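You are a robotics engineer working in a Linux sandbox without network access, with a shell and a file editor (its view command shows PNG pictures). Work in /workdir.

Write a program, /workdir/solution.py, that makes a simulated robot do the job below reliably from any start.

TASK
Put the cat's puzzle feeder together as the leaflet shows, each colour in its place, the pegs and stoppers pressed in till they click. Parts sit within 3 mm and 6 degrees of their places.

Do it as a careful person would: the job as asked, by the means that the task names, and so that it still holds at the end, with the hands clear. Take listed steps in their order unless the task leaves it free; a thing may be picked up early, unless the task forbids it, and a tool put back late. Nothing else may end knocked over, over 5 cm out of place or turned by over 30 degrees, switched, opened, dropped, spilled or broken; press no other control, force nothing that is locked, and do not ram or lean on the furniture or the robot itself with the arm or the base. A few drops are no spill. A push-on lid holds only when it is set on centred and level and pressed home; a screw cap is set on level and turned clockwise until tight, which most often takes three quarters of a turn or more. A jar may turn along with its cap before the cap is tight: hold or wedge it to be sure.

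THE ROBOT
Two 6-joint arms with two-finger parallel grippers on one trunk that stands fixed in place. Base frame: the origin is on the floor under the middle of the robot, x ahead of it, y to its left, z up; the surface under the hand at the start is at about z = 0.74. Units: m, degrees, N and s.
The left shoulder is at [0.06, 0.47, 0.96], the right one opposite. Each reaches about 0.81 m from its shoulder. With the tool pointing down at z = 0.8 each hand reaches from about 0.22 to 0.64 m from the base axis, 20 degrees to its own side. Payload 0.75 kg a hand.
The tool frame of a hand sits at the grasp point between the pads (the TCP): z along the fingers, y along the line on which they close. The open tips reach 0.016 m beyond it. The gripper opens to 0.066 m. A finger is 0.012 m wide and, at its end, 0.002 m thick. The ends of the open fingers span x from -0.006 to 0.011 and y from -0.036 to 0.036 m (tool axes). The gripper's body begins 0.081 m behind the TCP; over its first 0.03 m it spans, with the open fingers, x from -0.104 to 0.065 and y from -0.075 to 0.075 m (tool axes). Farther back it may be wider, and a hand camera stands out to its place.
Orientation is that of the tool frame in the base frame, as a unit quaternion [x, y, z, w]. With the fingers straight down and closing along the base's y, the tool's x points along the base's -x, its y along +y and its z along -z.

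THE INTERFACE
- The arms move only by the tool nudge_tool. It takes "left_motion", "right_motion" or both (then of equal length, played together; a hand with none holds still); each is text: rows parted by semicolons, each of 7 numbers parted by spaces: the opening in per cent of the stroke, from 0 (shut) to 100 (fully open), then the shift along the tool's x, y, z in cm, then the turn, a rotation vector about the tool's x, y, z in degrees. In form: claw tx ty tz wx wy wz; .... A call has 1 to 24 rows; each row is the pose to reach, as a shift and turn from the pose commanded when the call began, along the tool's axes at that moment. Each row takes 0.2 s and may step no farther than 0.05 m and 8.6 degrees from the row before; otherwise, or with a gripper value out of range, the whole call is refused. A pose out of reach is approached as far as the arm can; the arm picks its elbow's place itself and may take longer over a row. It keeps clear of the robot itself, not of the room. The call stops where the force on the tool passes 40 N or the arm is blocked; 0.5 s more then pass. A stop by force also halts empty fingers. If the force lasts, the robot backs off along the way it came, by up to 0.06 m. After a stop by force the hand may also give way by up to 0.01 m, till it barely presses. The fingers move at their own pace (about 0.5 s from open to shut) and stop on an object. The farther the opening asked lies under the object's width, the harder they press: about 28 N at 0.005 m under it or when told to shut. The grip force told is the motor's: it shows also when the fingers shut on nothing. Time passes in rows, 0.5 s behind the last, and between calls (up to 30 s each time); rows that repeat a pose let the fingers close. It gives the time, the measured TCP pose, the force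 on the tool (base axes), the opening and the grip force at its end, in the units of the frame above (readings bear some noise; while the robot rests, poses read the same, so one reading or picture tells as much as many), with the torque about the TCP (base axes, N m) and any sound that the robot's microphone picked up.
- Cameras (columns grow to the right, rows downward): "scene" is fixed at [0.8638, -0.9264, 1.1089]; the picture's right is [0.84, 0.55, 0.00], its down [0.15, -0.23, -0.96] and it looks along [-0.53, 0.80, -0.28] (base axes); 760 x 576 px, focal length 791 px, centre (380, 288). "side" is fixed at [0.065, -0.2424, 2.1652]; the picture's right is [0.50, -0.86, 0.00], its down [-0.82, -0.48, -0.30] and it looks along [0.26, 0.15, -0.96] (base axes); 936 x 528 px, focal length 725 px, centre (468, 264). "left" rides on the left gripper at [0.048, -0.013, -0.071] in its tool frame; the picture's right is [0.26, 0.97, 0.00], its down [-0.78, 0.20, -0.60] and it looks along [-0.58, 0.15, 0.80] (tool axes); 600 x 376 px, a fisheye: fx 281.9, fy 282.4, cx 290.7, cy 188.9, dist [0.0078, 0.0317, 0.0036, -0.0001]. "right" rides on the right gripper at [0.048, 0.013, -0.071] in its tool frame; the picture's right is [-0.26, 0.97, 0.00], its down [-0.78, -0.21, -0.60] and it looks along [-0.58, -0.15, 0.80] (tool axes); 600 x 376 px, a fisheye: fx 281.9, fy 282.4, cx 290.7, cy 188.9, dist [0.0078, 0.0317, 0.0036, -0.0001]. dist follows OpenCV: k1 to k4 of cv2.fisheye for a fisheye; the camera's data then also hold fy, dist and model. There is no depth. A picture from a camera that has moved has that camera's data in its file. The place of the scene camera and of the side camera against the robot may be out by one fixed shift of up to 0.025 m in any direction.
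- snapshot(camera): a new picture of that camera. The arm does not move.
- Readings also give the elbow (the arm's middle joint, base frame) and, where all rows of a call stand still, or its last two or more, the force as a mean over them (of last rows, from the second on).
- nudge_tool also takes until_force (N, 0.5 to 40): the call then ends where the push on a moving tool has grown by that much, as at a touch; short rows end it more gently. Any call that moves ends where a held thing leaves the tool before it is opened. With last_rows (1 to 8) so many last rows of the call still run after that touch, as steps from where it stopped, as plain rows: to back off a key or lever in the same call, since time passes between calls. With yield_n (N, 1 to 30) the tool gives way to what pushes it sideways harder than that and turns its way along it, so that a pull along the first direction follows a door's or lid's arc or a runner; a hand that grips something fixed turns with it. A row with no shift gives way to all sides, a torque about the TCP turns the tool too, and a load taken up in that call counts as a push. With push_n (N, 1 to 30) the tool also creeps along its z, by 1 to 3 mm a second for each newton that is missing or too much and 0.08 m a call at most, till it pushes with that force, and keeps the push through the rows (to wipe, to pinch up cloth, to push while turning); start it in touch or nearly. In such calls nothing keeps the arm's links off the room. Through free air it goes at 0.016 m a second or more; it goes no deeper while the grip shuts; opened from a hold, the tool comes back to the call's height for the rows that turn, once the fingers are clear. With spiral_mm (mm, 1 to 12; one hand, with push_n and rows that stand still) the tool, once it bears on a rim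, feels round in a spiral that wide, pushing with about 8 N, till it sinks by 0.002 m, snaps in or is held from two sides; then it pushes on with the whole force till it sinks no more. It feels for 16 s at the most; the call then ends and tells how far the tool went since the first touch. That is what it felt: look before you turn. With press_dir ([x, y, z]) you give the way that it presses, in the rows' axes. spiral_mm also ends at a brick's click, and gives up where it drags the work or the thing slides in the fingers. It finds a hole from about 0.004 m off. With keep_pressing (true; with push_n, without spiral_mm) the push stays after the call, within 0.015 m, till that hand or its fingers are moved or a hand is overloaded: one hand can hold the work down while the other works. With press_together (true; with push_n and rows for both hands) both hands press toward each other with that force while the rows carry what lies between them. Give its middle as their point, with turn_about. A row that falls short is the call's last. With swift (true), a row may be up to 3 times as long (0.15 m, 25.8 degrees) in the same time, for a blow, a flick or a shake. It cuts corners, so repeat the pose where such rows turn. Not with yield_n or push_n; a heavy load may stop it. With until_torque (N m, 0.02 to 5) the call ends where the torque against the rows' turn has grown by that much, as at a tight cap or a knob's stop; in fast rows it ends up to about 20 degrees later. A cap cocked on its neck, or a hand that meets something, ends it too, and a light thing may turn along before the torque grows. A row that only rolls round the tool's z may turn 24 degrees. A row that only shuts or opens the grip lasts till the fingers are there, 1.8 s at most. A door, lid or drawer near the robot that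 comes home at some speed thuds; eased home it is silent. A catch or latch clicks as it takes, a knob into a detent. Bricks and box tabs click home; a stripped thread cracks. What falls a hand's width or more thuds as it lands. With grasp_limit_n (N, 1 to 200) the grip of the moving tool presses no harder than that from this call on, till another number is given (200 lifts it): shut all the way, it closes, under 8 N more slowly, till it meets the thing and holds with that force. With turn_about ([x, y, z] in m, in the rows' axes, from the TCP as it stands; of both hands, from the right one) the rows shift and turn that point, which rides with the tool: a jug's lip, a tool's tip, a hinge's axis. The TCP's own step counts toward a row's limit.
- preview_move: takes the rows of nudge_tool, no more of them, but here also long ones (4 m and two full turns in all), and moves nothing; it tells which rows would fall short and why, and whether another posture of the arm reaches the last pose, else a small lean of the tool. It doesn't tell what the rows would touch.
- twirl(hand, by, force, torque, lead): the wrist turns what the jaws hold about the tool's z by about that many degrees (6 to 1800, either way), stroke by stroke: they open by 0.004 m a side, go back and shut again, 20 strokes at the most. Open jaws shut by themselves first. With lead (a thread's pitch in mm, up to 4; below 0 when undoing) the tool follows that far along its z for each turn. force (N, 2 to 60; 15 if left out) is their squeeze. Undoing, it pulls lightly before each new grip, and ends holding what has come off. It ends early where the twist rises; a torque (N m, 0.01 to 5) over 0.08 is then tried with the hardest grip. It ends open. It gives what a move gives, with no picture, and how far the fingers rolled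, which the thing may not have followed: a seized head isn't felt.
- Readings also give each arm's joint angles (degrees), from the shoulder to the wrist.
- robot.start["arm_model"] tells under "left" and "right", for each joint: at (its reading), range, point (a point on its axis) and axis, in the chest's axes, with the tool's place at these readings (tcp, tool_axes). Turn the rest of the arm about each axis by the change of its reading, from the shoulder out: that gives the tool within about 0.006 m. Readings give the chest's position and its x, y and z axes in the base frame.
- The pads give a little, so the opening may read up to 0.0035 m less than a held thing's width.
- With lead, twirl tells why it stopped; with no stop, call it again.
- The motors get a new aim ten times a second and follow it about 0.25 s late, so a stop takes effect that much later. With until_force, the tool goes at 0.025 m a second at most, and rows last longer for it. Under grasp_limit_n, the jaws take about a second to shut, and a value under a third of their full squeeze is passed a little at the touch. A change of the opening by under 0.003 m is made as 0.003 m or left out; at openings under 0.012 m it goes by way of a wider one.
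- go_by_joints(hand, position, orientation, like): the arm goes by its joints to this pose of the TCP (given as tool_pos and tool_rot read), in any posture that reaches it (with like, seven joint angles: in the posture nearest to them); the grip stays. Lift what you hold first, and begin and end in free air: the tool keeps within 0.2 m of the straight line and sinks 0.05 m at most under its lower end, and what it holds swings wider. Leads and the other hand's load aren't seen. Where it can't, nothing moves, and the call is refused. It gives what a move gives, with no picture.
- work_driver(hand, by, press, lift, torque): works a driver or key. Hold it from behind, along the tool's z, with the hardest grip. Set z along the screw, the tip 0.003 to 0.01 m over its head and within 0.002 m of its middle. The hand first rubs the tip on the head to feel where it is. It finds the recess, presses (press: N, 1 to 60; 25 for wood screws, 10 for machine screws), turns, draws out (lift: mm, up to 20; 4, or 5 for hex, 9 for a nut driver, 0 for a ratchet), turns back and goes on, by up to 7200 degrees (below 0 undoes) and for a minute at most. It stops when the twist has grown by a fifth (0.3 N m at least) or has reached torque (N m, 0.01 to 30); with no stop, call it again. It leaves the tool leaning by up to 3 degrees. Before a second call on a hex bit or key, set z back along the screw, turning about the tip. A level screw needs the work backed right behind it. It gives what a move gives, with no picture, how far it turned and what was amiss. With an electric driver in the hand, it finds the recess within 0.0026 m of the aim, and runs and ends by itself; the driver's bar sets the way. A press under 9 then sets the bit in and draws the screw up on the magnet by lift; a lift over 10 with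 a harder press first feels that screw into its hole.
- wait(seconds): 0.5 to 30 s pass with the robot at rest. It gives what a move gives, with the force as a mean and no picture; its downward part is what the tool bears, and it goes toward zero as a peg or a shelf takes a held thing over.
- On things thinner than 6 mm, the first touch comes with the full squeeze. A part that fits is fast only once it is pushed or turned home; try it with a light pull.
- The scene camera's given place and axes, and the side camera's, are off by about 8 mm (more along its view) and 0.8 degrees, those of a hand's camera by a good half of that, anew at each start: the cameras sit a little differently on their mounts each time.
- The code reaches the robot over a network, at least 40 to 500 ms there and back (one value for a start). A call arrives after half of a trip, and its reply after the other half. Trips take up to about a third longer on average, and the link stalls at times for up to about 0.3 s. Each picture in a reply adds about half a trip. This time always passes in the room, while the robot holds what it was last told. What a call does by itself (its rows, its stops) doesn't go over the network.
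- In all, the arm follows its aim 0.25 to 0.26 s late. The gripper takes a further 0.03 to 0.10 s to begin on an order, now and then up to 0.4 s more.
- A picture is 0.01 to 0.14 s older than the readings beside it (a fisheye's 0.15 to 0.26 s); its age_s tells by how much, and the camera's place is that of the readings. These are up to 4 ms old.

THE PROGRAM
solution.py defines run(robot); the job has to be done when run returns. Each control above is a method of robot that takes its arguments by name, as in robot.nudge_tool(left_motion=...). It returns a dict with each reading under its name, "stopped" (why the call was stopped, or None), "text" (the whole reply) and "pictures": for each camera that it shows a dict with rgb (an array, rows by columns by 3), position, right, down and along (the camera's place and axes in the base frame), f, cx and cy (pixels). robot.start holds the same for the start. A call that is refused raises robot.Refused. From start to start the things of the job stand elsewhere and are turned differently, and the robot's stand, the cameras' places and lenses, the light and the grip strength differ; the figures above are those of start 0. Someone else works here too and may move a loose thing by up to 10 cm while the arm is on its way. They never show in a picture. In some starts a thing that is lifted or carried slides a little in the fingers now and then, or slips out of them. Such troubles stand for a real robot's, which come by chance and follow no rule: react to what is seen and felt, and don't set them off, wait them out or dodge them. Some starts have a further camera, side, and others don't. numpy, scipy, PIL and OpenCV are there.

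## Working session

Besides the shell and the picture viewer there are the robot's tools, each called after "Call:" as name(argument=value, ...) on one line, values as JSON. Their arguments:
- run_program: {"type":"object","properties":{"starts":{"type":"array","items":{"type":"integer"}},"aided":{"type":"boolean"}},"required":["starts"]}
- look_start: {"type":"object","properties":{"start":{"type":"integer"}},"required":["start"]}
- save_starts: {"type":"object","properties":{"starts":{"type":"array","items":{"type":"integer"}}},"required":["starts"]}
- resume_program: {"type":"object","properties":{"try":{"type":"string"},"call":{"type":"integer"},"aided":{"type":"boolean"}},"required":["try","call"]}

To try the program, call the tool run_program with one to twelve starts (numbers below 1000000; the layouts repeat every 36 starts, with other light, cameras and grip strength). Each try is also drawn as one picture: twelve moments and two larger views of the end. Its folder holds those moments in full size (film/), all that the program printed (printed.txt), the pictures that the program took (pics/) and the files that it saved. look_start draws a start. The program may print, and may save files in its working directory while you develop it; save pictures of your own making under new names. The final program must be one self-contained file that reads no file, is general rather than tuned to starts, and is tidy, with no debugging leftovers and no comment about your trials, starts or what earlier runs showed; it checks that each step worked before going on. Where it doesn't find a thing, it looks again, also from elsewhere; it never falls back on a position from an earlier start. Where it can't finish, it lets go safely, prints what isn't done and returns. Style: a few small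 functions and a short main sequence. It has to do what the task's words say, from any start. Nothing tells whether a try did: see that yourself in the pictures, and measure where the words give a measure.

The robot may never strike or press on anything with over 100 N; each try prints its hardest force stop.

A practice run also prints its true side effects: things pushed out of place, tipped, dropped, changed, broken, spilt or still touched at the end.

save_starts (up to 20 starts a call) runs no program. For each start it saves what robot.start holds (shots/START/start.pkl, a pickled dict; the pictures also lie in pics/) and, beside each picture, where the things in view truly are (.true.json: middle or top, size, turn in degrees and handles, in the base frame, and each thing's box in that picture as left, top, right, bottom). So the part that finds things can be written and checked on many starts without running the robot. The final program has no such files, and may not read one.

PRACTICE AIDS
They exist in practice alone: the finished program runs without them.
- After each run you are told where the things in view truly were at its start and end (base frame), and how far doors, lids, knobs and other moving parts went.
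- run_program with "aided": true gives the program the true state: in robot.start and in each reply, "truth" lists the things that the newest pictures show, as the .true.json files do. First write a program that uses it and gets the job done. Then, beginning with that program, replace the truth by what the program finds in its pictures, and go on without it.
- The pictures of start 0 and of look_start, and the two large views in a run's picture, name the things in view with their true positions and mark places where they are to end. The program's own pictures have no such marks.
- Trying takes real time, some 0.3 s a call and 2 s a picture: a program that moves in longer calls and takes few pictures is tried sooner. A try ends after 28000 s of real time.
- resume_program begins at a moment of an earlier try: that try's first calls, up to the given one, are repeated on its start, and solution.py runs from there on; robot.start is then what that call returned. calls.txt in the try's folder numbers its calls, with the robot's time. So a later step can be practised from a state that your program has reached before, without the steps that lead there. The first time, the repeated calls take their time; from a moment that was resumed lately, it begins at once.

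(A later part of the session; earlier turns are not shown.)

```bash
cd /workdir; cat src/p4_arm.py src/p6_cell.py
```

```text
# ---------------------------------------------------------------- calibration and motion

class Rig:
    """A Kalman filter over the base's x, y and yaw on the mat and over four errors of each arm, six numbers each:
    those of its stand, of its joints and of its tool, and a passing one that fades as the posture changes."""
    PASSING = np.repeat([0.0012, 0.004], 3)

    def __init__(self):
        self.robot, self.state, self.postures = inv(flat_pose(0.45, 0, -np.pi / 2, MAT_HEIGHT)), np.zeros(51), {}
        self.spread = self.noise(0, [0.03, 0.03, 0.008, 0.008, 0.008, 0.01], [0.08, 0.02, 0.02, 0.08, 0.08, 0.08], np.repeat([0.002, 0.01], 3))

    @staticmethod
    def noise(base, stand=0, joints=0, tool=0):
        arm = [np.broadcast_to(sigma, 6) for sigma in (stand, joints, tool, 0)]
        return np.diag(np.concatenate([base * np.array([1, 1, 5]), *arm, *arm]) ** 2)

    @staticmethod
    def errors(side, state):
        return np.split(state[..., 3:27] if side > 0 else state[..., 27:], 4, -1)

    @property
    def base(self):
        return flat_pose(*self.state[:3])

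    def tool(self, side, q, x=0):
        """The tool's true pose at these joint readings."""
        stand, joints, tool, passing = self.errors(side, self.state + x)
        return self.robot @ twist(stand) @ links(side, q + joints)[1] @ twist(tool + passing)

    def joints(self, side, T):
        """The joint readings at which the tool truly stands at this pose."""
        stand, joints, tool, passing = self.errors(side, self.state)
        return solve_arm(side, inv(self.robot @ twist(stand)) @ T @ inv(twist(tool + passing))) - joints

    def camera(self, view):
        """The view's pose as the filter has it, and how that and the base's pose change with the state."""
        poses = self.tool(view.arm.side, view.q, 1e-6 * np.eye(52, 51, -1)) @ view.arm.mount
        return poses[0], np.vstack([untwist(inv(poses[0]) @ poses[1:]).T / 1e-6, np.eye(3, 51)])

    def jolt(self, base, mat=0):
        """Allows for the base and the mat to have moved by about so much."""
        self.spread = self.spread + self.noise(base, mat * np.array([1, 1, 0, 0, 0, 2]))

    def fade(self, side, q):
        kept, which = np.ones(51), self.errors(side, np.arange(51))[3]
        kept[which] = 0.98 * np.exp(-norm(q - self.postures.get(side, np.inf)) / (40 * DEG))
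        self.state, self.spread, self.postures[side] = kept * self.state, np.outer(kept, kept) * self.spread, q
        self.spread[which, which] += (1 - kept[which] ** 2) * self.PASSING ** 2
        self.jolt(3e-5, 3e-5)

    def gain(self, slopes):
        return np.linalg.solve(slopes @ self.spread @ slopes.T, slopes @ self.spread).T

    def adopt(self, view, base):
        """Takes over the poses that were found for the view and the base."""
        self.state[:3] = planar(base)
        self.fade(view.arm.side, view.q)
        for _ in range(5):
            camera, slopes = self.camera(view)
            self.state = self.state + self.gain(slopes)[:, :6] @ untwist(inv(camera) @ view.pose)

    def register(self, view, blockers):
        """Fits the mat and the base in the view and sets its pose. Returns whether both are where expected."""
        def frames(x):
            camera = inv(view.pose @ twist(x[:, :6]))
            return np.stack([camera @ shift(x[:, 9:]), camera @ flat_pose(*(self.state[:3] + x[:, 6:9]).T)], 1)

        def attempt(spread, wider, blurs):
            prior = block_diag(slopes @ spread @ slopes.T, np.eye(3) * 4e-4 ** 2)
            return fit(frames, targets, wider * prior, blurs, gap=0.016, trust=1 / wider), spread

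        self.fade(view.arm.side, view.q)
        view.pose, slopes = self.camera(view)
        targets = [(view, MAT, np.vstack([blockers, BASE.bounds(self.base)]) @ view.pose), (view, BASE, blockers @ view.pose)]
        found, spread = attempt(self.spread, 1, ())
        for moved, least in ((0, 0.5), (0.004, 0.75)):
            if (found.hits < 0.75 * found.counts - 5).any():
                again, doubt = attempt(self.spread + self.noise(moved, [moved / 2] * 2 + [0] * 3 + [moved]), 3, (7, 5, 3.5, 2.5, 1.5))
                if again.share > max(least, found.share + 20 / (found.counts.sum() + 5)):
                    found, spread = again, doubt
        if (found.hits < 0.45 * found.counts - 12).any():
            return False
        self.spread = spread
        gain = self.gain(slopes)
        rest = np.eye(51) - gain @ slopes
        self.state, self.spread = self.state + gain @ found.x[:9], rest @ spread @ rest.T + gain @ found.spread[:9, :9] @ gain.T
        view.pose = self.camera(view)[0]
        return True


class Link:
    """The robot's controls, with the newest readings and whether the last catch that was heard took hold."""

    def __init__(self, robot):
        self.robot, self.readings, self.latched = robot, robot.start, False

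    def __call__(self, control, **arguments):
        try:
            reply = getattr(self.robot, control)(**arguments)
        except self.robot.Refused as refusal:
            raise Trouble(str(refusal))
        self.readings = {**self.readings, **reply}
        for sound in re.findall(r"\b(snap|click|pop)\b", " ".join(re.findall("heard:.*", reply["text"]))):
            self.latched = sound != "pop"
        return reply


class Arm:
    """One arm. Its joints stick and sag, so each order leads its aim by the lag that is to be expected."""
    STIFFNESS = np.array([120, 265, 280, 58, 100, 20])
    STILL = np.radians([0.04, 0.08, 0.08, 0.05, 0.05, 0.1])

    def __init__(self, link, rig, side):
        self.link, self.rig, self.side, self.name = link, rig, side, "left" if side > 0 else "right"
        self.mount, self.gains, self.opening, self.bias = MOUNTS[side], np.ones(3), STROKE, np.zeros((2, 6))
        self.held = self.grip = self.first_grip = self.order = None

    @property
    def q(self):
        turn = Rotation.from_quat(self.link.readings[self.name + "_tool_rot"]).as_matrix()
        return solve_arm(self.side, pose(turn, self.link.readings[self.name + "_tool_pos"]))

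    @property
    def width(self):
        return self.link.readings[self.name + "_grip_width"]

    def tool(self, q=None):
        return self.rig.tool(self.side, self.q if q is None else q)

    def joints(self, tool):
        return self.rig.joints(self.side, tool)

    def hulls(self):
        return hand_hulls(self.tool(), self.width)

    def order_for(self, q, way=0):
        """The order that brings the joints to q when they come along this way."""
        reach = 0.306 * np.sin(q[1] + 0.2) + 0.3 * np.sin(q[1] + q[2])
        falling, rising = self.bias + np.radians([[0.28, 3.8 * reach, 0.9, 0.1, 0.12, 0.3], [-0.28, 0.85 * reach, 0.1, -0.12, -0.06, -0.26]])
        return q - (rising + falling + (rising - falling) * np.clip(way / self.STILL, -1, 1)) / 2

    def jump(self, order):
        """Gives the joints one order, which lands more exactly than rows do, and lets the arm come to rest."""
        T = links(self.side, order)[1]
        reply = self.link("go_by_joints", hand=self.name, position=T[:3, 3].tolist(),
                          orientation=Rotation.from_matrix(T[:3, :3]).as_quat().tolist(), like=np.insert(order / DEG, 2, 0).tolist())
        self.order = order
        self.link("wait", seconds=0.5)
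        return reply["stopped"]

    def go(self, order):
        """Jumps to the order or, where that is refused, as it is near the other hand, goes there by rows."""
        try:
            stopped = self.jump(order)
        except Trouble:
            stopped = self.send([order] * 2)
        self.unless(stopped)

    def anchor(self):
        """Gives the arm a known order for where it stands, since rows count from the last order."""
        self.order = self.order_for(self.q)
        with suppress(Trouble):
            self.jump(self.order)

    def unless(self, stopped):
        if stopped:
            self.anchor()
            raise Trouble(stopped)

    def nudge(self, openings, rows, **options):
        rows = np.c_[np.clip(100 * openings / STROKE, 0, 100), rows * np.repeat([100, 1 / DEG], 3)]
        text = ";".join(" ".join(f"{v:.4f}" for v in row) for row in rows)
        return self.link("nudge_tool", **{self.name + "_motion": text}, **options)["stopped"]

    def send(self, orders, opening=None):
        """Plays joint orders as rows, adding rows where a step is too long. The opening changes half way."""
        before, self.opening, path = self.opening, self.opening if opening is None else opening, [self.order]
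        for order in orders:
            poses = links(self.side, np.linspace(path[-1], order, 9))[1]
            steps = untwist(inv(poses[:-1]) @ poses[1:]) * 8
            rows = 1 + int(max(norm(steps[:, :3]).max() / 0.044, norm(steps[:, 3:]).max() / (7.8 * DEG)))
            path += list(np.linspace(path[-1], order, rows + 1)[1:])
        path, openings = np.array(path), np.where(np.arange(len(path)) < 0.4 * (len(path) - 2), before, self.opening)
        for some in np.array_split(np.arange(1, len(path)), 1 + (len(path) - 2) // 24):
            stopped = self.nudge(openings[some], untwist(inv(links(self.side, self.order)[1]) @ links(self.side, path[some])[1]))
            self.order = path[some[-1]]
            self.unless(stopped or abs(self.q - self.order).max() > 8 * DEG and "the arm fell short")

    def follow(self, path, opening=None):
        """Moves through joint readings, after taking up the joints' play."""
        path = [self.q, *path]
        ways = np.diff(path, axis=0)
        orders = [self.order_for(q, way) for q, way in zip(path, [ways[0], *ways])]
        self.send(orders + orders[-1:], opening)

    def glide(self, tool):
        """Moves the tool in a straight line."""
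        start = self.tool()
        self.follow(self.near(self.joints(start @ twist(np.linspace(0, 1, 4)[1:, None] * untwist(inv(start) @ tool)))))

    def near(self, q):
        if abs(q - self.q).max() > 60 * DEG:
            raise Trouble("the arm can't go straight there")
        return q

    def step(self, tool, push=0, at=TIP):
        """A short move to a pose, at which a point of the tool is to push straight down with that force."""
        q = self.near(self.joints(tool))
        heights = carry(self.tool(q + 1e-6 * np.eye(7, 6, -1)), at[None])[:, 0, 2]
        q = q - (heights[1:] - heights[0]) / 1e-6 * push / self.STIFFNESS
        self.go(self.order_for(q, q - self.q))

    def creep(self, tool):
        """A short move in free air, which teaches the lags."""
        way = self.joints(tool) - self.q
        self.step(tool)
        error = np.clip(self.q - self.joints(tool), -0.4 * DEG, 0.4 * DEG) * [way < -2 * self.STILL, way > 2 * self.STILL]
        self.bias = np.clip(self.bias + [0.25, 0.25, 0.15, 0.1, 0.1, 0.1] * error, -0.6 * DEG, 0.6 * DEG)

    def seek(self):
        """Feels round for the hole under the held part."""
        here, below = links(self.side, self.joints(shift([0 * Z, -0.01 * Z]) @ self.tool()))[1]
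        way = unit((below - here)[:3, 3] @ links(self.side, self.order)[1][:3, :3])
        self.nudge(np.full(2, self.opening), np.zeros((2, 6)), push_n=4, spiral_mm=4, press_dir=way.tolist())
        self.anchor()

    def squeeze(self, opening):
        self.send([self.order] * 3, opening)

    def let_go(self, opening):
        self.held = None
        self.squeeze(opening)
        self.glide(self.tool() @ shift(-BACK * Z))


# ---------------------------------------------------------------- the work cell

FAINT, LIKELY, SURE = 0.3, 0.5, 0.68
SQUARE = grid(np.arange(-2, 3), np.arange(-2, 3), [0])


def odds(T):
    """Parts seldom lie upside down."""
    return 0.8 if T[2, 2] < -0.5 else 1.0


def likeliest(kind, poses, plane, views, masks):
    """The few poses that best cover the kind's paint and meet edges: one from each row at most, moved a little in the plane."""
    shape, ranked = kind.shape, []
    inner = carry(poses, shape.middle + 0.9 * (shape.samples - shape.middle))
    fill = painted(kind.paint, inner.reshape(len(poses), -1, 3), views, masks).reshape(inner.shape[:3]).mean(-1)
    for i in np.argsort(-fill.max(1))[:90]:
        near, edges, count = shift(0.0015 * plane) @ poses[i, fill[i].argmax()], 0, 10
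        for view, camera in ((view, inv(view.pose)) for view in views[:3]):
            outline = view.outline(shape, camera @ near[12], 0.015)
            edges, count = edges + view.match(outline, camera @ near, 1.5), count + outline[2].sum()
        T = near[edges.argmax()]
        ranked.append((edges.max() / count * np.sqrt(fill[i].max()) * odds(T) / (1 + spill(kind.paint, shape, T, views[:2])), T))
    return [T for _, T in sorted(ranked, key=lambda one: -one[0])[:4]]


class Cell:
    """The two arms and all that is known about the table."""
    GROUND = Shape(block(0, 0, 3, 3, -0.2, TABLE))

    def __init__(self, robot):
        self.link, self.rig = Link(robot), Rig()
        self.arms = [Arm(self.link, self.rig, side) for side in (-1, 1)]
        self.parts, self.views, self.hints, self.blanks = [], [], [], []
        self.oriented, self.stray, self.leaflet, self.lost_at = False, False, None, None

    def fixtures(self):
        hulls = [self.GROUND.hulls, MAT.hulls, BASE.bounds(self.rig.base)] if self.oriented else [self.GROUND.hulls]
        return np.vstack(hulls + ([] if self.leaflet is None else [LEAFLET.bounds(self.leaflet)]))

    def things(self, *but):
        for arm in self.arms:
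            if arm.held:
                arm.held.pose = arm.tool() @ arm.grip
        for part in self.parts:
            if part.goal is not None:
                part.pose = self.rig.base @ part.goal
        return np.vstack([BASE.hulls[:0]] + [part.kind.shape.bounds(part.pose) for part in self.parts if part not in but])

    def obstacles(self, *but):
        return np.vstack([self.fixtures(), self.things(*but)])

    def loose(self, kind):
        return [part for part in self.parts if part.kind is kind and part.goal is None]

    def lacks(self, kind):
        return len(kind.goals) - sum(part.kind is kind for part in self.parts)

    def snap(self, arm):
        return self.link("snapshot", camera=arm.name)["pictures"][arm.name]

    def look(self, arm):
        view = View(self.snap(arm), arm)
        self.stray = not self.rig.register(view, np.vstack([self.things(), self.other(arm).hulls()]))
        return view

    def watch(self, arm):
        """A look before a fine move, for which the mat and the base have to be in their places."""
        view = self.look(arm)
        if self.stray:
            raise Trouble("the base or the mat has moved")
        return view

    def route(self, arm, start, end):
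        """Joint readings from start to end, arched up and drawn in as far as the scene calls for."""
        def gap(q):
            return np.minimum(gaps(arm.tool(q), spheres, hulls).min(1), body_gap(q) + 0.01)

        spheres, hulls = np.vstack(hand(arm.width)), np.vstack([self.obstacles(arm.held), self.other(arm).hulls()])
        if arm.held:
            spheres = np.vstack([spheres, np.c_[carry(arm.grip, arm.held.kind.shape.samples), np.zeros(40)]])
        t, best = np.linspace(0, 1, 25)[:, None], (-np.inf, None)
        need = np.minimum(0.03, np.minimum(gap(start[None]) + 0.1 * t, gap(end[None]) + 0.1 * (1 - t)))[:, 0] - 0.004
        for rise, tuck in ((0, 0), (4, 0), (8, 0), (14, 0), (14, 12), (22, 10), (30, 25), (45, 35)):
            arch = np.minimum(1, 6 * np.minimum(t, 1 - t)) * np.radians([0, -rise - tuck / 2, tuck, 0, 0, 0])
            path = start + np.clip(1.2 * t - 0.1 if rise else t, 0, 1) * (end - start) + arch
            room = (gap(path) - need).min()
            best = max(best, (room, path[[2, 4, 12, 20, 22, 24]] if rise else path[[12, 24]]), key=lambda one: one[0])
            if room > 0:
                break
        return list(best[1])

    def park(self, arm):
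        self.travel(arm, solve_arm(arm.side, aim((0.3, 0.48 * arm.side, 1.03), 0)))

    def travel(self, arm, end, opening=None):
        arm.follow(self.route(arm, arm.q, end) + [end], opening)

    def other(self, arm):
        return self.arms[self.arms[0] is arm]

    def use(self, arm):
        """Gets the other arm out of the way."""
        other = self.other(arm)
        if links(other.side, other.q)[1][1, 3] * other.side < 0.44:
            self.park(other)

    def viewpoint(self, arm, target, distance, heading=90):
        """The joint readings and their cost for a clear view of the target, looking toward about that heading."""
        headings, leans = grid(np.arange(0, 360, 15), np.arange(-15, 50, 10)).T
        tools = spin(2, headings * DEG) @ spin(1, np.pi - leans * DEG)
        tools = shift(target) @ tools @ shift(-arm.mount[:3, 3] - distance * unit(np.array([-0.26, 0.04 * arm.side, 1])))
        q = arm.joints(tools)
        cost = strain(q) + ((leans + 10) / 45) ** 2 + (1 - np.cos((headings - heading) * DEG)) + 0.1 * norm(q - arm.q)
        cost += crowding(gaps(tools, np.vstack(hand(STROKE)), self.obstacles()) - 0.025, 0.02)
        return cost.min(), q[cost.argmin()]

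    def look_at(self, target, distance, heading=90):
        cost, q, arm = min(((*self.viewpoint(arm, target, distance, heading), arm) for arm in self.arms if not arm.held),
                           key=lambda one: one[0])
        if np.isfinite(cost):
            self.use(arm)
            self.travel(arm, q, STROKE)
            return self.look(arm)

    def orient(self):
        """Finds each camera's mount, the base and the mat, and with them each arm's first calibration."""
        spots = grid(np.arange(0.26, 0.64, 0.012), np.arange(-0.24, 0.2, 0.012), np.arange(0, 360, 6) * DEG)
        for arm in self.arms:
            arm.anchor()
        for arm in self.arms:
            self.use(arm)
            pictures = [self.link.robot.start["pictures"][arm.name]]
            for x, y, heading in ((0.33, 0.1, -20), (0.28, 0.05, -10), (0.42, 0.12, -15), (0.36, 0.2, -50), (0.3, 0.14, 0)):
                self.travel(arm, solve_arm(arm.side, aim((x, y * arm.side, 1.01), heading * arm.side, -6)), STROKE)
                pictures.append(self.snap(arm))
                arm.mount = find_mount(pictures, arm)
                if self.place_view(View(pictures[-1], arm), self.rig.robot @ flat_pose(*spots.T, MAT_HEIGHT), not self.oriented):
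                    break
            else:
                raise Trouble("the base was not found")
        self.find_leaflet()

    def find_base(self):
        """Finds the base and the mat again, if a view of the whole confirms that one of them has moved."""
        spots = grid(*[np.arange(-0.13, 0.131, 0.01)] * 2, np.arange(-45, 46, 5) * DEG)
        for heading in (90, 45, 135):
            view = self.look_at(self.rig.base[:3, 3], 0.3, heading)
            if view and (not self.stray or self.place_view(view, self.rig.base @ flat_pose(*spots.T), True, 0.7) and not self.stray):
                return
        raise Trouble("the base was not found again")

    def place_view(self, view, guesses, anew, strict=1.0):
        """Calibrates the view's arm by the base; anew also finds the mat, and the base's place on it."""
        T, found = sweep(BASE, guesses, [view], np.array([0.01, 0.01, 0.015, 0.08, 0.08, 0.05]), (7, 5, 3.5, 2.5, 1.5))
        if found.share < 0.7 * strict or found.hits.sum() < 170 * strict:
            return False
        base = flat_pose(*planar(T)) if anew else self.rig.base
        view.pose = base @ inv(T) @ view.pose
        if anew:
            spots = grid(*(base[:2, 3:] + np.arange(-0.18, 0.181, 0.008)), np.arange(-12, 13, 2) * DEG)
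            T, found = sweep(MAT, flat_pose(*spots.T), [view], np.array([5, 5, 1, 3, 3, 15]) * 1e-3, (5, 3.5, 2.5, 1.5))
            if found.share < 0.6 * strict or found.hits.sum() < 120 * strict:
                return False
            back = inv(flat_pose(*planar(T)))
            view.pose, self.rig.robot, self.views = back @ view.pose, back @ self.rig.robot, []
            self.leaflet, self.oriented = None if self.leaflet is None else back @ self.leaflet, True
            base = back @ base
            self.rig.jolt(0.004, 0.005)
        self.rig.adopt(view, base)
        self.stray = not self.rig.register(view, self.things())
        self.views.append(view)
        return True

    def find_leaflet(self):
        spots = grid(np.arange(-0.35, 0.35, 0.015), np.arange(0.13, 0.36, 0.01), np.arange(-30, 31, 3) * DEG)
        self.leaflet = sweep(LEAFLET, flat_pose(*spots.T) @ LEAN, self.views, np.array([10, 4, 6, 5, 20, 20]) * 1e-3, (5, 3.5, 2.5, 1.5))[0]

    def balance(self, arm):
        """Sets the camera's white balance by the mat."""
        spots, tones = grid(np.arange(-0.41, 0.41, 0.01), np.arange(-0.165, 0.135, 0.01), [0]), []
        for view in (view for view in self.views if view.arm is arm):
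            points = carry(inv(view.pose), spots)
            seen = view.sees(points, self.fixtures()[2:] @ view.pose)
            tones.append(view.sample(view.rgb, view.project(points)[None])[0][seen])
        arm.gains = np.array([92, 104, 109]) / np.median(np.vstack(tones), 0)

    def hiding(self, *but):
        """What may hide a part, as a function of the view."""
        hulls = np.vstack([self.fixtures()[1:], self.things(*but)])
        return lambda view: hulls @ view.pose

    def unexplained(self, view):
        """The part of the picture that shows neither the fingers, the leaflet nor a known part."""
        mask, camera = view.clear.copy(), inv(view.pose)
        for shape, T in [(LEAFLET, self.leaflet)] + [(part.kind.shape, part.pose) for part in self.parts]:
            points = carry(camera @ T, shape.points)
            if points[:, 2].max() > 0:
                view.blot(mask, points[cv2.convexHull(view.project(points).astype(np.float32), returnPoints=False)[:, 0]]
                          if shape is not LEAFLET else points)
        return mask

    def best_views(self, views, point, most=4):
        local = [carry(inv(view.pose), point[None]) for view in views]
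        hide = self.fixtures()[-1:]
        ranked = [(norm(p)[0] ** 2 / p[0, 2], i) for i, p in enumerate(local) if views[i].sees(p, hide @ views[i].pose)[0]]
        return [views[i] for _, i in sorted(ranked)[:most]]

    def terrain(self):
        """The height of the fixtures' tops, as a function of points."""
        spots, hulls = grid(np.arange(-0.7, 0.7, 0.002), np.arange(-0.3, 0.4, 0.002), [0]), self.fixtures()[:-1]
        heights = np.max([np.where(outside(hull[None, :12], spots)[0] < 0, -hull[12, 3], TABLE) for hull in hulls], 0).reshape(700, 350)
        return lambda p: heights[np.clip((p[..., 0] * 500 + 350.5).astype(int), 0, 699), np.clip((p[..., 1] * 500 + 150.5).astype(int), 0, 349)]

    def guesses(self, kind, spot, views, masks, ground):
        """The likeliest resting poses near a spot."""
        shape = kind.shape
        poses = shift(spot + 0.17 * shape.radius * SQUARE) @ rests(kind)[:, None] @ shift(-shape.middle)
        rim = carry(poses, shape.samples)
        poses[..., 2, 3] += (ground(rim) - rim[..., 2]).max(-1)
        return likeliest(kind, poses, SQUARE, views, masks)

    def weigh(self, kind, T, views, sigma=(2, 2, 2, 100, 100, 100), blurs=(2.5, 1.5)):
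        """Fits a part's outline near T and rates it by its edges and its paint."""
        T, found = fit_pose(kind.shape, T, views, np.array(sigma) * 1e-3, shift(carry(T, kind.shape.middle[None])[0]),
                            self.hiding(), blurs=blurs, gap=0.008)
        points = carry(T, kind.shape.middle + 0.85 * (kind.shape.samples - kind.shape.middle))
        fill = painted(kind.paint, points[None], views, [view.clear for view in views])[0]
        fill = np.average(fill, weights=1e-3 + (outside(self.fixtures(), points) > 0).all(0))
        return Part(kind, T, score=found.share * fill ** 0.25 * odds(T))

    def search(self, kind, views, least=LIKELY):
        """Adds the missing parts of a kind that the views show at least so well, and notes fainter ones for a closer look."""
        missing, ground = self.lacks(kind), self.terrain()
        masks = {view: self.unexplained(view) for view in views}
        spots = grid(np.linspace(-0.62, 0.62, 310), np.arange(-0.2, 0.38, 0.004), [0]).reshape(310, -1, 3)
        spots[..., 2] = ground(spots) + np.ptp(kind.shape.corners, axis=0).min() / 2
        heat, blur = painted(kind.paint, spots, views, masks.values()), kind.shape.radius / 0.016
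        heat[(outside(MAT.hulls[1:, :12], spots.reshape(-1, 3)) < 0.004).any(0).reshape(heat.shape)] *= 0.4
        heat = cv2.GaussianBlur(heat, (0, 0), blur) - 1.3 * cv2.GaussianBlur(heat, (0, 0), 3 * blur)
        peaks = (heat == cv2.dilate(heat, np.ones((5, 5)))) & (heat > 0.04)
        peaks = list(spots[peaks][np.argsort(-heat[peaks])][:14])
        homes, found = self.homes(kind), []
        for i, spot in enumerate([carry(T, kind.shape.middle[None])[0] for T in homes] + peaks):
            near = self.best_views(views, spot)
            if near and i < len(homes):
                found.append(self.weigh(kind, homes[i], near, (1, 1, 1, 10, 10, 10), ()))
            elif near and sum(part.score > SURE for part in self.apart(found)) < missing:
                found += [self.weigh(kind, T, near) for T in self.guesses(kind, spot, near, [masks[view] for view in near], ground)]
        for part in found:
            part.score -= 0.05 * min(3, sum(norm(blank - part.centre) < 0.015 for blank in self.blanks))
        found = self.apart(found)
        self.parts += [replace(part, least=least) for part in found if part.score > least][:missing]
        self.hints += [part.centre for part in found if FAINT < part.score <= least][:2 * self.lacks(kind)]

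    def homes(self, kind):
        """The poses in which a kind stands in its rack or in the base."""
        return kind.racks + [self.rig.base @ goal for goal in kind.goals]

    def apart(self, found):
        """The best of the found parts that don't run into each other or into known ones."""
        kept = []
        for part in sorted(found, key=lambda one: -one.score):
            hulls = np.vstack([self.things()] + [other.kind.shape.bounds(other.pose) for other in kept])
            shape = part.kind.shape
            core = carry(part.pose, shape.middle + 0.7 * (shape.samples - shape.middle))
            if (outside(hulls, core) < 0).any(0).mean() < 0.1:
                kept.append(part)
        return kept
```

```bash
cd /workdir; cat dev/sub.py dev/mk.sh dev/extra.py dev/tr.sh dev/sumr.sh; cat dev/c5.py
```

```text
def sub(f,*pairs):
    s=open('/workdir/src/'+f).read()
    for a,b in zip(pairs[::2],pairs[1::2]):
        assert s.count(a)==1,(f,a,s.count(a))
        s=s.replace(a,b)
    open('/workdir/src/'+f,'w').write(s)
def between(f,a,b,new):
    s=open('/workdir/src/'+f).read(); i=s.index(a); j=s.index(b,i) if b else len(s)
    open('/workdir/src/'+f,'w').write(s[:i]+new+s[j:])
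P1,P2,P3,P4,P5,P6,P7,P8='p1_geometry.py p2_models.py p3_vision.py p4_arm.py p5_plan.py p6_cell.py p7_route.py p8_work.py'.split()
cd /workdir; cat src/p*.py > dev/core.py
[ "$1" = sol ] && cat dev/core.py $2 dev/hook.py > solution.py
true
LIMIT=3600
# tr.sh RUN from to : compact trace
awk -v a=$2 -v b=$3 '$1>=a && $1<=b' /workdir/runs/$1/trace.txt | sed -E 's/ +/ /g; s/\[ /[/g; s/\. / /g; s/\.\]/]/g; s/-0 /0 /g' | cut -c1-${4:-130}
# sumr.sh RUN : steps and troubles in one line each
grep "TROUBLE\|DONE\|find_base\|STRAY\|CRASH\|HOOK\|INSPECT\|TEXT" /workdir/runs/$1/trace.txt | grep -v "heard: snap" | sed -E 's/ +/ /g; s/TROUBLE/T/; s/DONE /+/; s/the //g' | cut -c1-${2:-60} | tr '\n' ';'; echo
import glob,re,sys,collections,numpy as np
S=collections.defaultdict(list)
for f in sorted(sum((glob.glob(f'/workdir/runs/{a}/trace.txt') for a in sys.argv[2:]),[])):
    cur=None; kind=''
    for l in open(f):
        m=re.match(r' *\d+ plan (\D+) \[',l)
        if m: kind=m[1]; w=re.findall(r' w(\d+) ',l)[-1]
        m=re.search(r'(\d+) +place GOAL .* lean (-?\d+)',l)
        if m and re.match(sys.argv[1],kind): cur=dict(n=int(m[1]),lean=int(m[2]),g=0,ok=0,sh=[])
        if cur is None: continue
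        if ' grip ' in l or 'HOOK' in l: cur['g']+=1
        if 'snap' in l: cur['ok']=1
        if 'let_go' in l or 'TROUBLE' in l:
            S[kind,w].append((cur['lean'],cur['g']-1,'TROUBLE' in l,cur['ok'],f.split('start')[1][:3]+':%d'%cur['n'])); cur=None
for k,v in sorted(S.items()):
    print(k,len(v),'first %.2f'%np.mean([a[1]==1 and not a[2] for a in v]),'fail',sum(a[2] for a in v),'|',' '.join('%s(%d)x%d%s'%(a[4],a[0],a[1],'F'*a[2]) for a in sorted(v) if a[1]>2 or a[2] or len(v)<16))
```

```bash
cd /workdir/dev; python c5.py '.*' '018*' '019*' '020*' | cut -c1-420; cat hooks.py | head -150
```

```text
('blue cover', '15') 26 first 0.96 fail 0 | 
('drum', '38') 59 first 0.97 fail 0 | 
('fence', '6') 86 first 0.86 fail 2 | 274:558(-25)x3 253:633(-20)x3 299:499(-10)x4 257:815(20)x-1F 287:917(25)x8F
('post', '14') 10 first 0.60 fail 0 | 267:114(-56)x1 280:653(-50)x1 338:144(-50)x4 282:62(-45)x1 254:103(-45)x2 314:177(-45)x2 274:128(-40)x1 280:702(-40)x1 307:97(-40)x1 272:141(-40)x3
('post', '22') 51 first 0.71 fail 1 | 276:469(-45)x4 313:49(-45)x4 315:57(-45)x4 302:129(-21)x8F 309:88(-10)x3
('red cover', '15') 27 first 0.96 fail 0 | 
('short peg', '18') 90 first 0.86 fail 3 | 306:642(-50)x8F 287:730(-49)x8F 257:623(-45)x-1F 287:354(-42)x8 287:597(-40)x8 287:473(50)x7 257:451(55)x4 257:525(55)x4 276:822(59)x7
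('stopper', '14') 15 first 0.60 fail 3 | 292:232(-60)x1 307:276(-60)x1 276:599(-50)x1 338:239(-45)x4 306:353(-44)x1 319:244(-44)x1 319:399(-40)x1 253:212(-40)x4 306:172(-40)x8F 306:262(-40)x8F 267:196(-38)x4 300:154(-20)x1 276:645(-10)x1 294:282(-10)x1 307:150(30)x8F
('stopper', '21') 47 first 0.96 fail 0 | 
('tall peg', '18') 84 first 0.88 fail 1 | 282:243(60)x1F 317:247(60)x3
('well', '44') 110 first 0.93 fail 0 | 257:1766(-12)x4 257:1457(-11)x3 257:1566(-11)x4
('yellow cover', '15') 27 first 1.00 fail 0 | 
"Logging wrappers; patches the globals of solution.py."
import time, pickle, os, traceback, numpy as np, cv2, re
np.set_printoptions(linewidth=200,precision=1,suppress=True)
class Out(BaseException): pass
class Spy:
    def __init__(s,robot): s.r=robot; s.start=robot.start; s.Refused=robot.Refused; s.f=open('log.pkl','wb'); s.n=0; s.last=robot.start; s.on=lambda *a:0; s.put('start',{},robot.start)
    def put(s,m,k,r):
        r=dict(r); r['pictures']={c:{a:b for a,b in p.items() if a!='rgb'} for c,p in r.get('pictures',{}).items()}
        pickle.dump((m,k,r),s.f); s.f.flush()
    def __getattr__(s,name):
        fn=getattr(s.r,name)
        def call(**k):
            r=fn(**k); s.n+=1; s.last=r; s.put(name,k,r); s.on(name,k,r); return r
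        return call
def restore(G,c,path):
    d=pickle.load(open(path,'rb')); K=G['KIT']; c.rig.__dict__.update(d['rig']); c.leaflet=d['leaflet']; c.oriented=True
    c.parts=[G['Part'](K[i],T,None if g is None else K[i].goals[g],s) for i,T,g,s in d['parts']]
    for a,e in zip(c.arms,d['arms']):
        for k in ('mount','gains','opening','order','bias','grip'): setattr(a,k,e[k])
        a.first_grip=a.grip; a.held=None if e['held'] is None else c.parts[e['held']]
    return d
def install(G):
    F=open('trace.txt','w'); S={}; os.makedirs('v',exist_ok=True); inv,carry,untwist,shift=G['inv'],G['carry'],G['untwist'],G['shift']; MM=np.repeat([1e3,57.3],3)
    def log(*a): print('%4d'%S['spy'].n,*a,file=F,flush=True)
    G['log']=log
    def safe(f,*a,**k):
        try: return f(*a,**k)
        except Exception: log('HOOK',traceback.format_exc()[-300:])
    def wrap(owner,name,before=None,after=None):
        old=owner.get(name) if isinstance(owner,dict) else getattr(owner,name,None)
        if old is None: return print('no hook',name)
        def new(*a,**k):
            t=safe(before,*a,**k) if before else None
            r=old(*a,**k)
            if after: safe(after,r,t,*a,**k)
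            return r
        owner.__setitem__(name,new) if isinstance(owner,dict) else setattr(owner,name,new)
    def shot(tag,view,items):
        im=cv2.resize(view.rgb,None,fx=2,fy=2,interpolation=cv2.INTER_CUBIC); cell=S['cell']
        for shape,T,col,gap in [(G['BASE'],cell.rig.base,(0,255,255),.02),(G['MAT'],np.eye(4),(0,255,0),.03)]+[(a,b,(255,0,255),.012) for a,b in items]:
            C=inv(view.pose)@T
            for u in view.project(carry(C,view.outline(shape,C,gap)[0])): cv2.circle(im,tuple(int(x) for x in ((u+.5)*2-.5)*16),14,col,-1,cv2.LINE_AA,4)
        cv2.imwrite('v/%04d_%s.jpg'%(S['spy'].n,tag),im[...,::-1])
    def on(name,k,r):
        if time.time()-S['t']>G.get('LIMIT',3000) or os.path.exists('/tmp/stop') or os.path.exists('stop'): raise Out()
        extra=[l for l in r['text'].split('\n') if not re.match(r'(time_s|left_|right_|chest|left joints allow|right joints allow|stops so far)',l) and l.strip()]
        if extra and name!='snapshot': log('   TEXT',' | '.join(extra)[:300])
    def lean(T): return '%.0f'%(np.degrees(np.arccos(-T[2,2]))*(1 if T[2,0]<0 else -1))
    def save(tag):
        c=S['cell']; K=G['KIT']
        pickle.dump(dict(n=S['spy'].n,rig=c.rig.__dict__,leaflet=c.leaflet,parts=[(K.index(p.kind),p.pose,None if p.goal is None else [g is p.goal for g in p.kind.goals].index(True),p.score) for p in c.parts],
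            readings={k:v for k,v in c.link.readings.items() if k!='pictures'},
            arms=[dict(mount=a.mount,gains=a.gains,opening=a.opening,order=a.order,bias=a.bias,grip=a.grip,q=a.q,width=a.width,held=c.parts.index(a.held) if a.held else None) for a in c.arms]),open('v/%04d_%s.pkl'%(S['spy'].n,tag),'wb'))
    Cell,Arm,Rig,Placing=G['Cell'],G['Arm'],G['Rig'],G['Placing']
    def born(r,t,c,robot):
        S.update(cell=c)
        if G.get('RESUME'): S['spy'].n=restore(G,c,G['RESUME'])['n']
    wrap(Cell,'__init__',after=born)
    def complain(s,t):
        Exception.__init__(s,t)
        if 'no way there' in t: return log('   (refused)')
        log('TROUBLE',t); S['T'].append('%d:%s'%(S['spy'].n,str(t)[:28]))
    G['Trouble'].__init__=complain
    wrap(G,'fit',before=lambda *a,**k:0,after=lambda r,*a,**k:S.update(fits=(S.get('fits',[])+[r])[-14:]))
    def looked(v,t,c,a):
        f=S['fits'][-1]; S.update(view=v,reg=f); d=(c.rig.state[:3]-t)*[1e3,1e3,57.3]
        if c.stray or f.share<.6 or abs(d).max()>.7: log('   look',f.hits,f.counts,'STRAY'*c.stray,'base moved',d)
        if c.stray: shot('stray',v,[])
    wrap(Cell,'look',before=lambda c,a:c.rig.state[:3].copy(),after=looked)
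    wrap(Cell,'find_base',before=lambda c:log('find_base'))
    wrap(G,'survey',after=lambda r,t,c,*a:log('survey',len(c.views),' '.join('%s%d'%(p.kind.name[:2],100*p.score) for p in c.parts if p.goal is None),'missing',[k.name for k in G['KIT'] if c.lacks(k)],'hints',len(c.hints)))
    wrap(G,'fit_part',before=lambda c,k,g:not any(p.goal is g for p in c.parts) and (log('=====',k.name,g[:3,3]*1e3),S.update(n0=S['spy'].n)),after=lambda r,t,c,k,g:t and (log('DONE',k.name,S['spy'].n-S['n0']),S['R'].append(k.name[:2])))
    wrap(G,'inspect',before=lambda c:log('INSPECT'),after=lambda r,t,c:S['R'].append('ok' if sum(p.goal is not None for p in c.parts)==20 else 'REDO'))
    wrap(G,'plan',before=lambda *a:save('plan'),after=lambda r,t,c,p,g,doubt,*a:log('plan',p.kind.name,p.centre*1e3,'up',p.pose[2,:3],' > '.join('%s%s w%.0f o%.0f lean %s c%.1f'%(l.arm.name,'*'*l.grasp.rough,l.grasp.width*1e3,l.opening*1e3,lean(l.tool),l.grasp.cost) for l in r[0]),'doubt %.1f'%doubt,a))
    wrap(G,'recheck',before=lambda c,p,v:p.pose,after=lambda b,T,c,p,views:(log('  recheck %.2f'%b.score,np.array(G['offset'](p.kind,T,b.pose))*[1e3,1]),shot('check',views[-1],[(p.kind.shape,b.pose)])))
    wrap(G,'close_on',after=lambda r,t,p,l,tool:r and log('  closed w%.1f'%(l.arm.width*1e3),'miss',untwist(inv(tool)@l.arm.tool())*MM))
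    wrap(Arm,'let_go',before=lambda a,o:(S.pop('ins',0),log('  let_go w%.1f'%(a.width*1e3))))
    def grip(r,old,c,a,*_):
        at=shift(G['TIP']); k=[i for i,x in enumerate(S['fits']) if x is S['reg']][-1]; f=S['fits'][k+1]; w=max(S['fits'][k+2:],key=lambda x:x.share); v=S['view']
        log('  grip %d/%d w%.1f'%(f.hits.sum(),f.counts.sum(),a.width*1e3),untwist(inv(at)@a.grip@inv(old)@at)*MM,'slid %.2f reg %d/%d'%(w.share-f.share,S['reg'].hits.sum(),S['reg'].counts.sum())); shot('grip',v,[(a.held.kind.shape,v.pose@inv(a.mount)@a.grip)])
    wrap(G,'check_hold',before=lambda c,a,*_:a.grip,after=grip)
    wrap(Placing,'__init__',after=lambda r,t,p,c,a,stops:(S.update(ins=p),log('  place','GOAL' if p.stop.goal is not None else 'rack' if p.stop.entry else 'last' if p.stop.rest>150 else 'spot',p.target()[:3,3]*1e3,'cost %.1f rest %.1f lean %s q'%(p.stop.cost.min(),p.stop.rest,lean(p.tool(0))),(a.joints(p.tool(0))*57.3).round())))
    def sent(r,t,a,*x,**k):
        p=S.get('ins')
        if p and p.arm is a and a.held:
            d=(carry(a.tool()@a.grip,p.foot)-carry(p.target(),p.foot))[0]-[0,0,p.stop.entry]
            log('     at',d*1e3,untwist(a.tool()@inv(p.tool(0)))[3:]*57.3,'F',np.array(S['spy'].last[a.name+'_contact_force']).round())
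    wrap(Arm,'go',after=sent); wrap(Arm,'anchor',after=sent)
    wrap(Arm,'seek',before=lambda a:log('   seek'))
    wrap(G,'push_home',before=lambda *a:log('  push_home'))
    wrap(G,'recover',before=lambda *a:(S.pop('ins',0),log('  recover')))
    oldfp=G['fit_pose']
    def fit_pose(shape,T,views,*a,**k):
        r=oldfp(shape,T,views,*a,**k)
        if k.get('trust')==0.1 and k.get('blurs')[0]==5: safe(lambda:(log('  passed %d/%d'%(r[1].hits.sum(),r[1].counts.sum()),r[1].x*MM),shot('pass',views[0],[(shape,r[0])])))
        return r
    G['fit_pose']=fit_pose
    def routed(path,t,c,a,start,end):
        sp=np.vstack(G['hand'](a.width)); h=np.vstack([c.obstacles(a.held),c.other(a).hulls()])
        if a.held: sp=np.vstack([sp,np.c_[carry(a.grip,a.held.kind.shape.samples),np.zeros(40)]])
        P=[start]+path; Q=np.vstack([np.linspace(u,v,6) for u,v in zip(P,P[1:])]); g=G['gaps'](a.tool(Q),sp,h).min(1)
        if g.min()<.004: log('   ROUTE gap %.1f at %d/%d ends %.1f %.1f'%(g.min()*1e3,g.argmin(),len(g),g[0]*1e3,g[-1]*1e3))
    wrap(Cell,'route',after=routed)
    real=G['run']
    def run(robot):
        S.update(spy=Spy(robot),T=[],R=[],t=time.time()); S['spy'].on=on; t=time.time()
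        try: real(S['spy'])
        except Out: print('OUT')
        except Exception: log(traceback.format_exc()); print('CRASH',traceback.format_exc()[-300:])
        safe(save,'end'); line=' '.join(S['R'])+' | calls %d troubles %d real %.0f cpu %.0f MB %d'%(S['spy'].n,len(S['T']),time.time()-t,time.process_time(),__import__('resource').getrusage(0).ru_maxrss>>10); print(line); log('END',line)
    return run
```

```bash
cd /workdir/dev; sh tr.sh 020_start306 622 660 140; python - <<'E'
import glob,re
# how often does the first lowering stall well above the entry?
for f in sorted(glob.glob('/workdir/runs/0[12][089]_*/trace.txt')):
    L=open(f).read().split('\n'); out=[]
    for i,l in enumerate(L):
        if ' grip ' in l and i+2<len(L) and ' at [' in L[i+1] and ' at [' in L[i+2] and ' at [' in L[i-1]:
            z=float(re.findall(r'-?\d+\.?\d*',L[i+2].split('at')[1])[2])
            if z>3: out.append('%s:%.0f'%(l.split()[0],z))
    if out: print(f.split('/')[3],' '.join(out))
E
```

```text
 622 grip 75/90 w8.7 [-0.1 0.1 0 0 0.1 0.4] slid 0.01 reg 106/107
 622 place spot [481.5 -90 -3 ] cost 0.5 rest 8.4 lean 0 q [7 19 131 1 29 -82]
 624 grip 61/91 w8.7 [0 -0.1 0.1 -0.1 0 -0.5] slid -0.03 reg 18/20
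 626 at [-0.6 0.9 8.4] [0 -0.1 0.3] F [1 1 4]
 628 at [-0.1 1 0.4] [0.2 -0.1 0.1] F [0 1 6]
 630 at [-0.1 1.1 0.6] [0.2 -0.1 0.1] F [-3 0 -1]
 630 let_go w8.7
 633 recheck 0.78 [1.3 0.1]
 633 plan short peg [489.7 -88.8 -3 ] up [1 0 -0] right w18 o34 lean 40 c0.0 doubt 0.0 (False,)
 635 recheck 0.65 [0.3 0.2]
 640 closed w16.3 miss [0.7 -0.4 -0.6 0.3 0.1 0.2]
 642 grip 34/53 w16.3 [-0.4 0 -0.2 0 0 0 ] slid 0.07 reg 113/158
 642 place GOAL [89.5 69.8 22 ] cost 4.8 rest 0.0 lean -50 q [27 62 52 56 65 79]
 645 grip 43/53 w16.3 [0.2 0 0.1 0 -0.1 0 ] slid 0.01 reg 304/304
 647 at [-0.3 1.2 11.7] [0.3 0.1 -0.1] F [-14 -7 6]
 648 grip 48/53 w16.3 [0 0 0 0 0 0] slid -0.04 reg 305/305
 650 at [-2.4 2.5 12.5] [0.5 0.8 -0.2] F [-12 -6 10]
 652 at [-5.2 5.1 12.7] [1 1.4 0.1] F [-9 -6 14]
 654 at [0 0.6 12.4] [0 0 -0] F [15 8 -2]
 655 grip 45/53 w16.3 [0 0 0 0 0 -0] slid 0.03 reg 306/307
 657 at [-1.9 1 11.9] [0.1 0.4 -0.1] F [-7 -2 11]
 659 at [-5 2.5 12.5] [0.3 1.7 -0.1] F [-8 -5 17]
018_start287 858:6 922:7 929:5 936:5 943:5 953:5 960:4 970:4 977:4
020_start306 648:13 655:12 662:13 669:12 679:11 686:11 703:11
```

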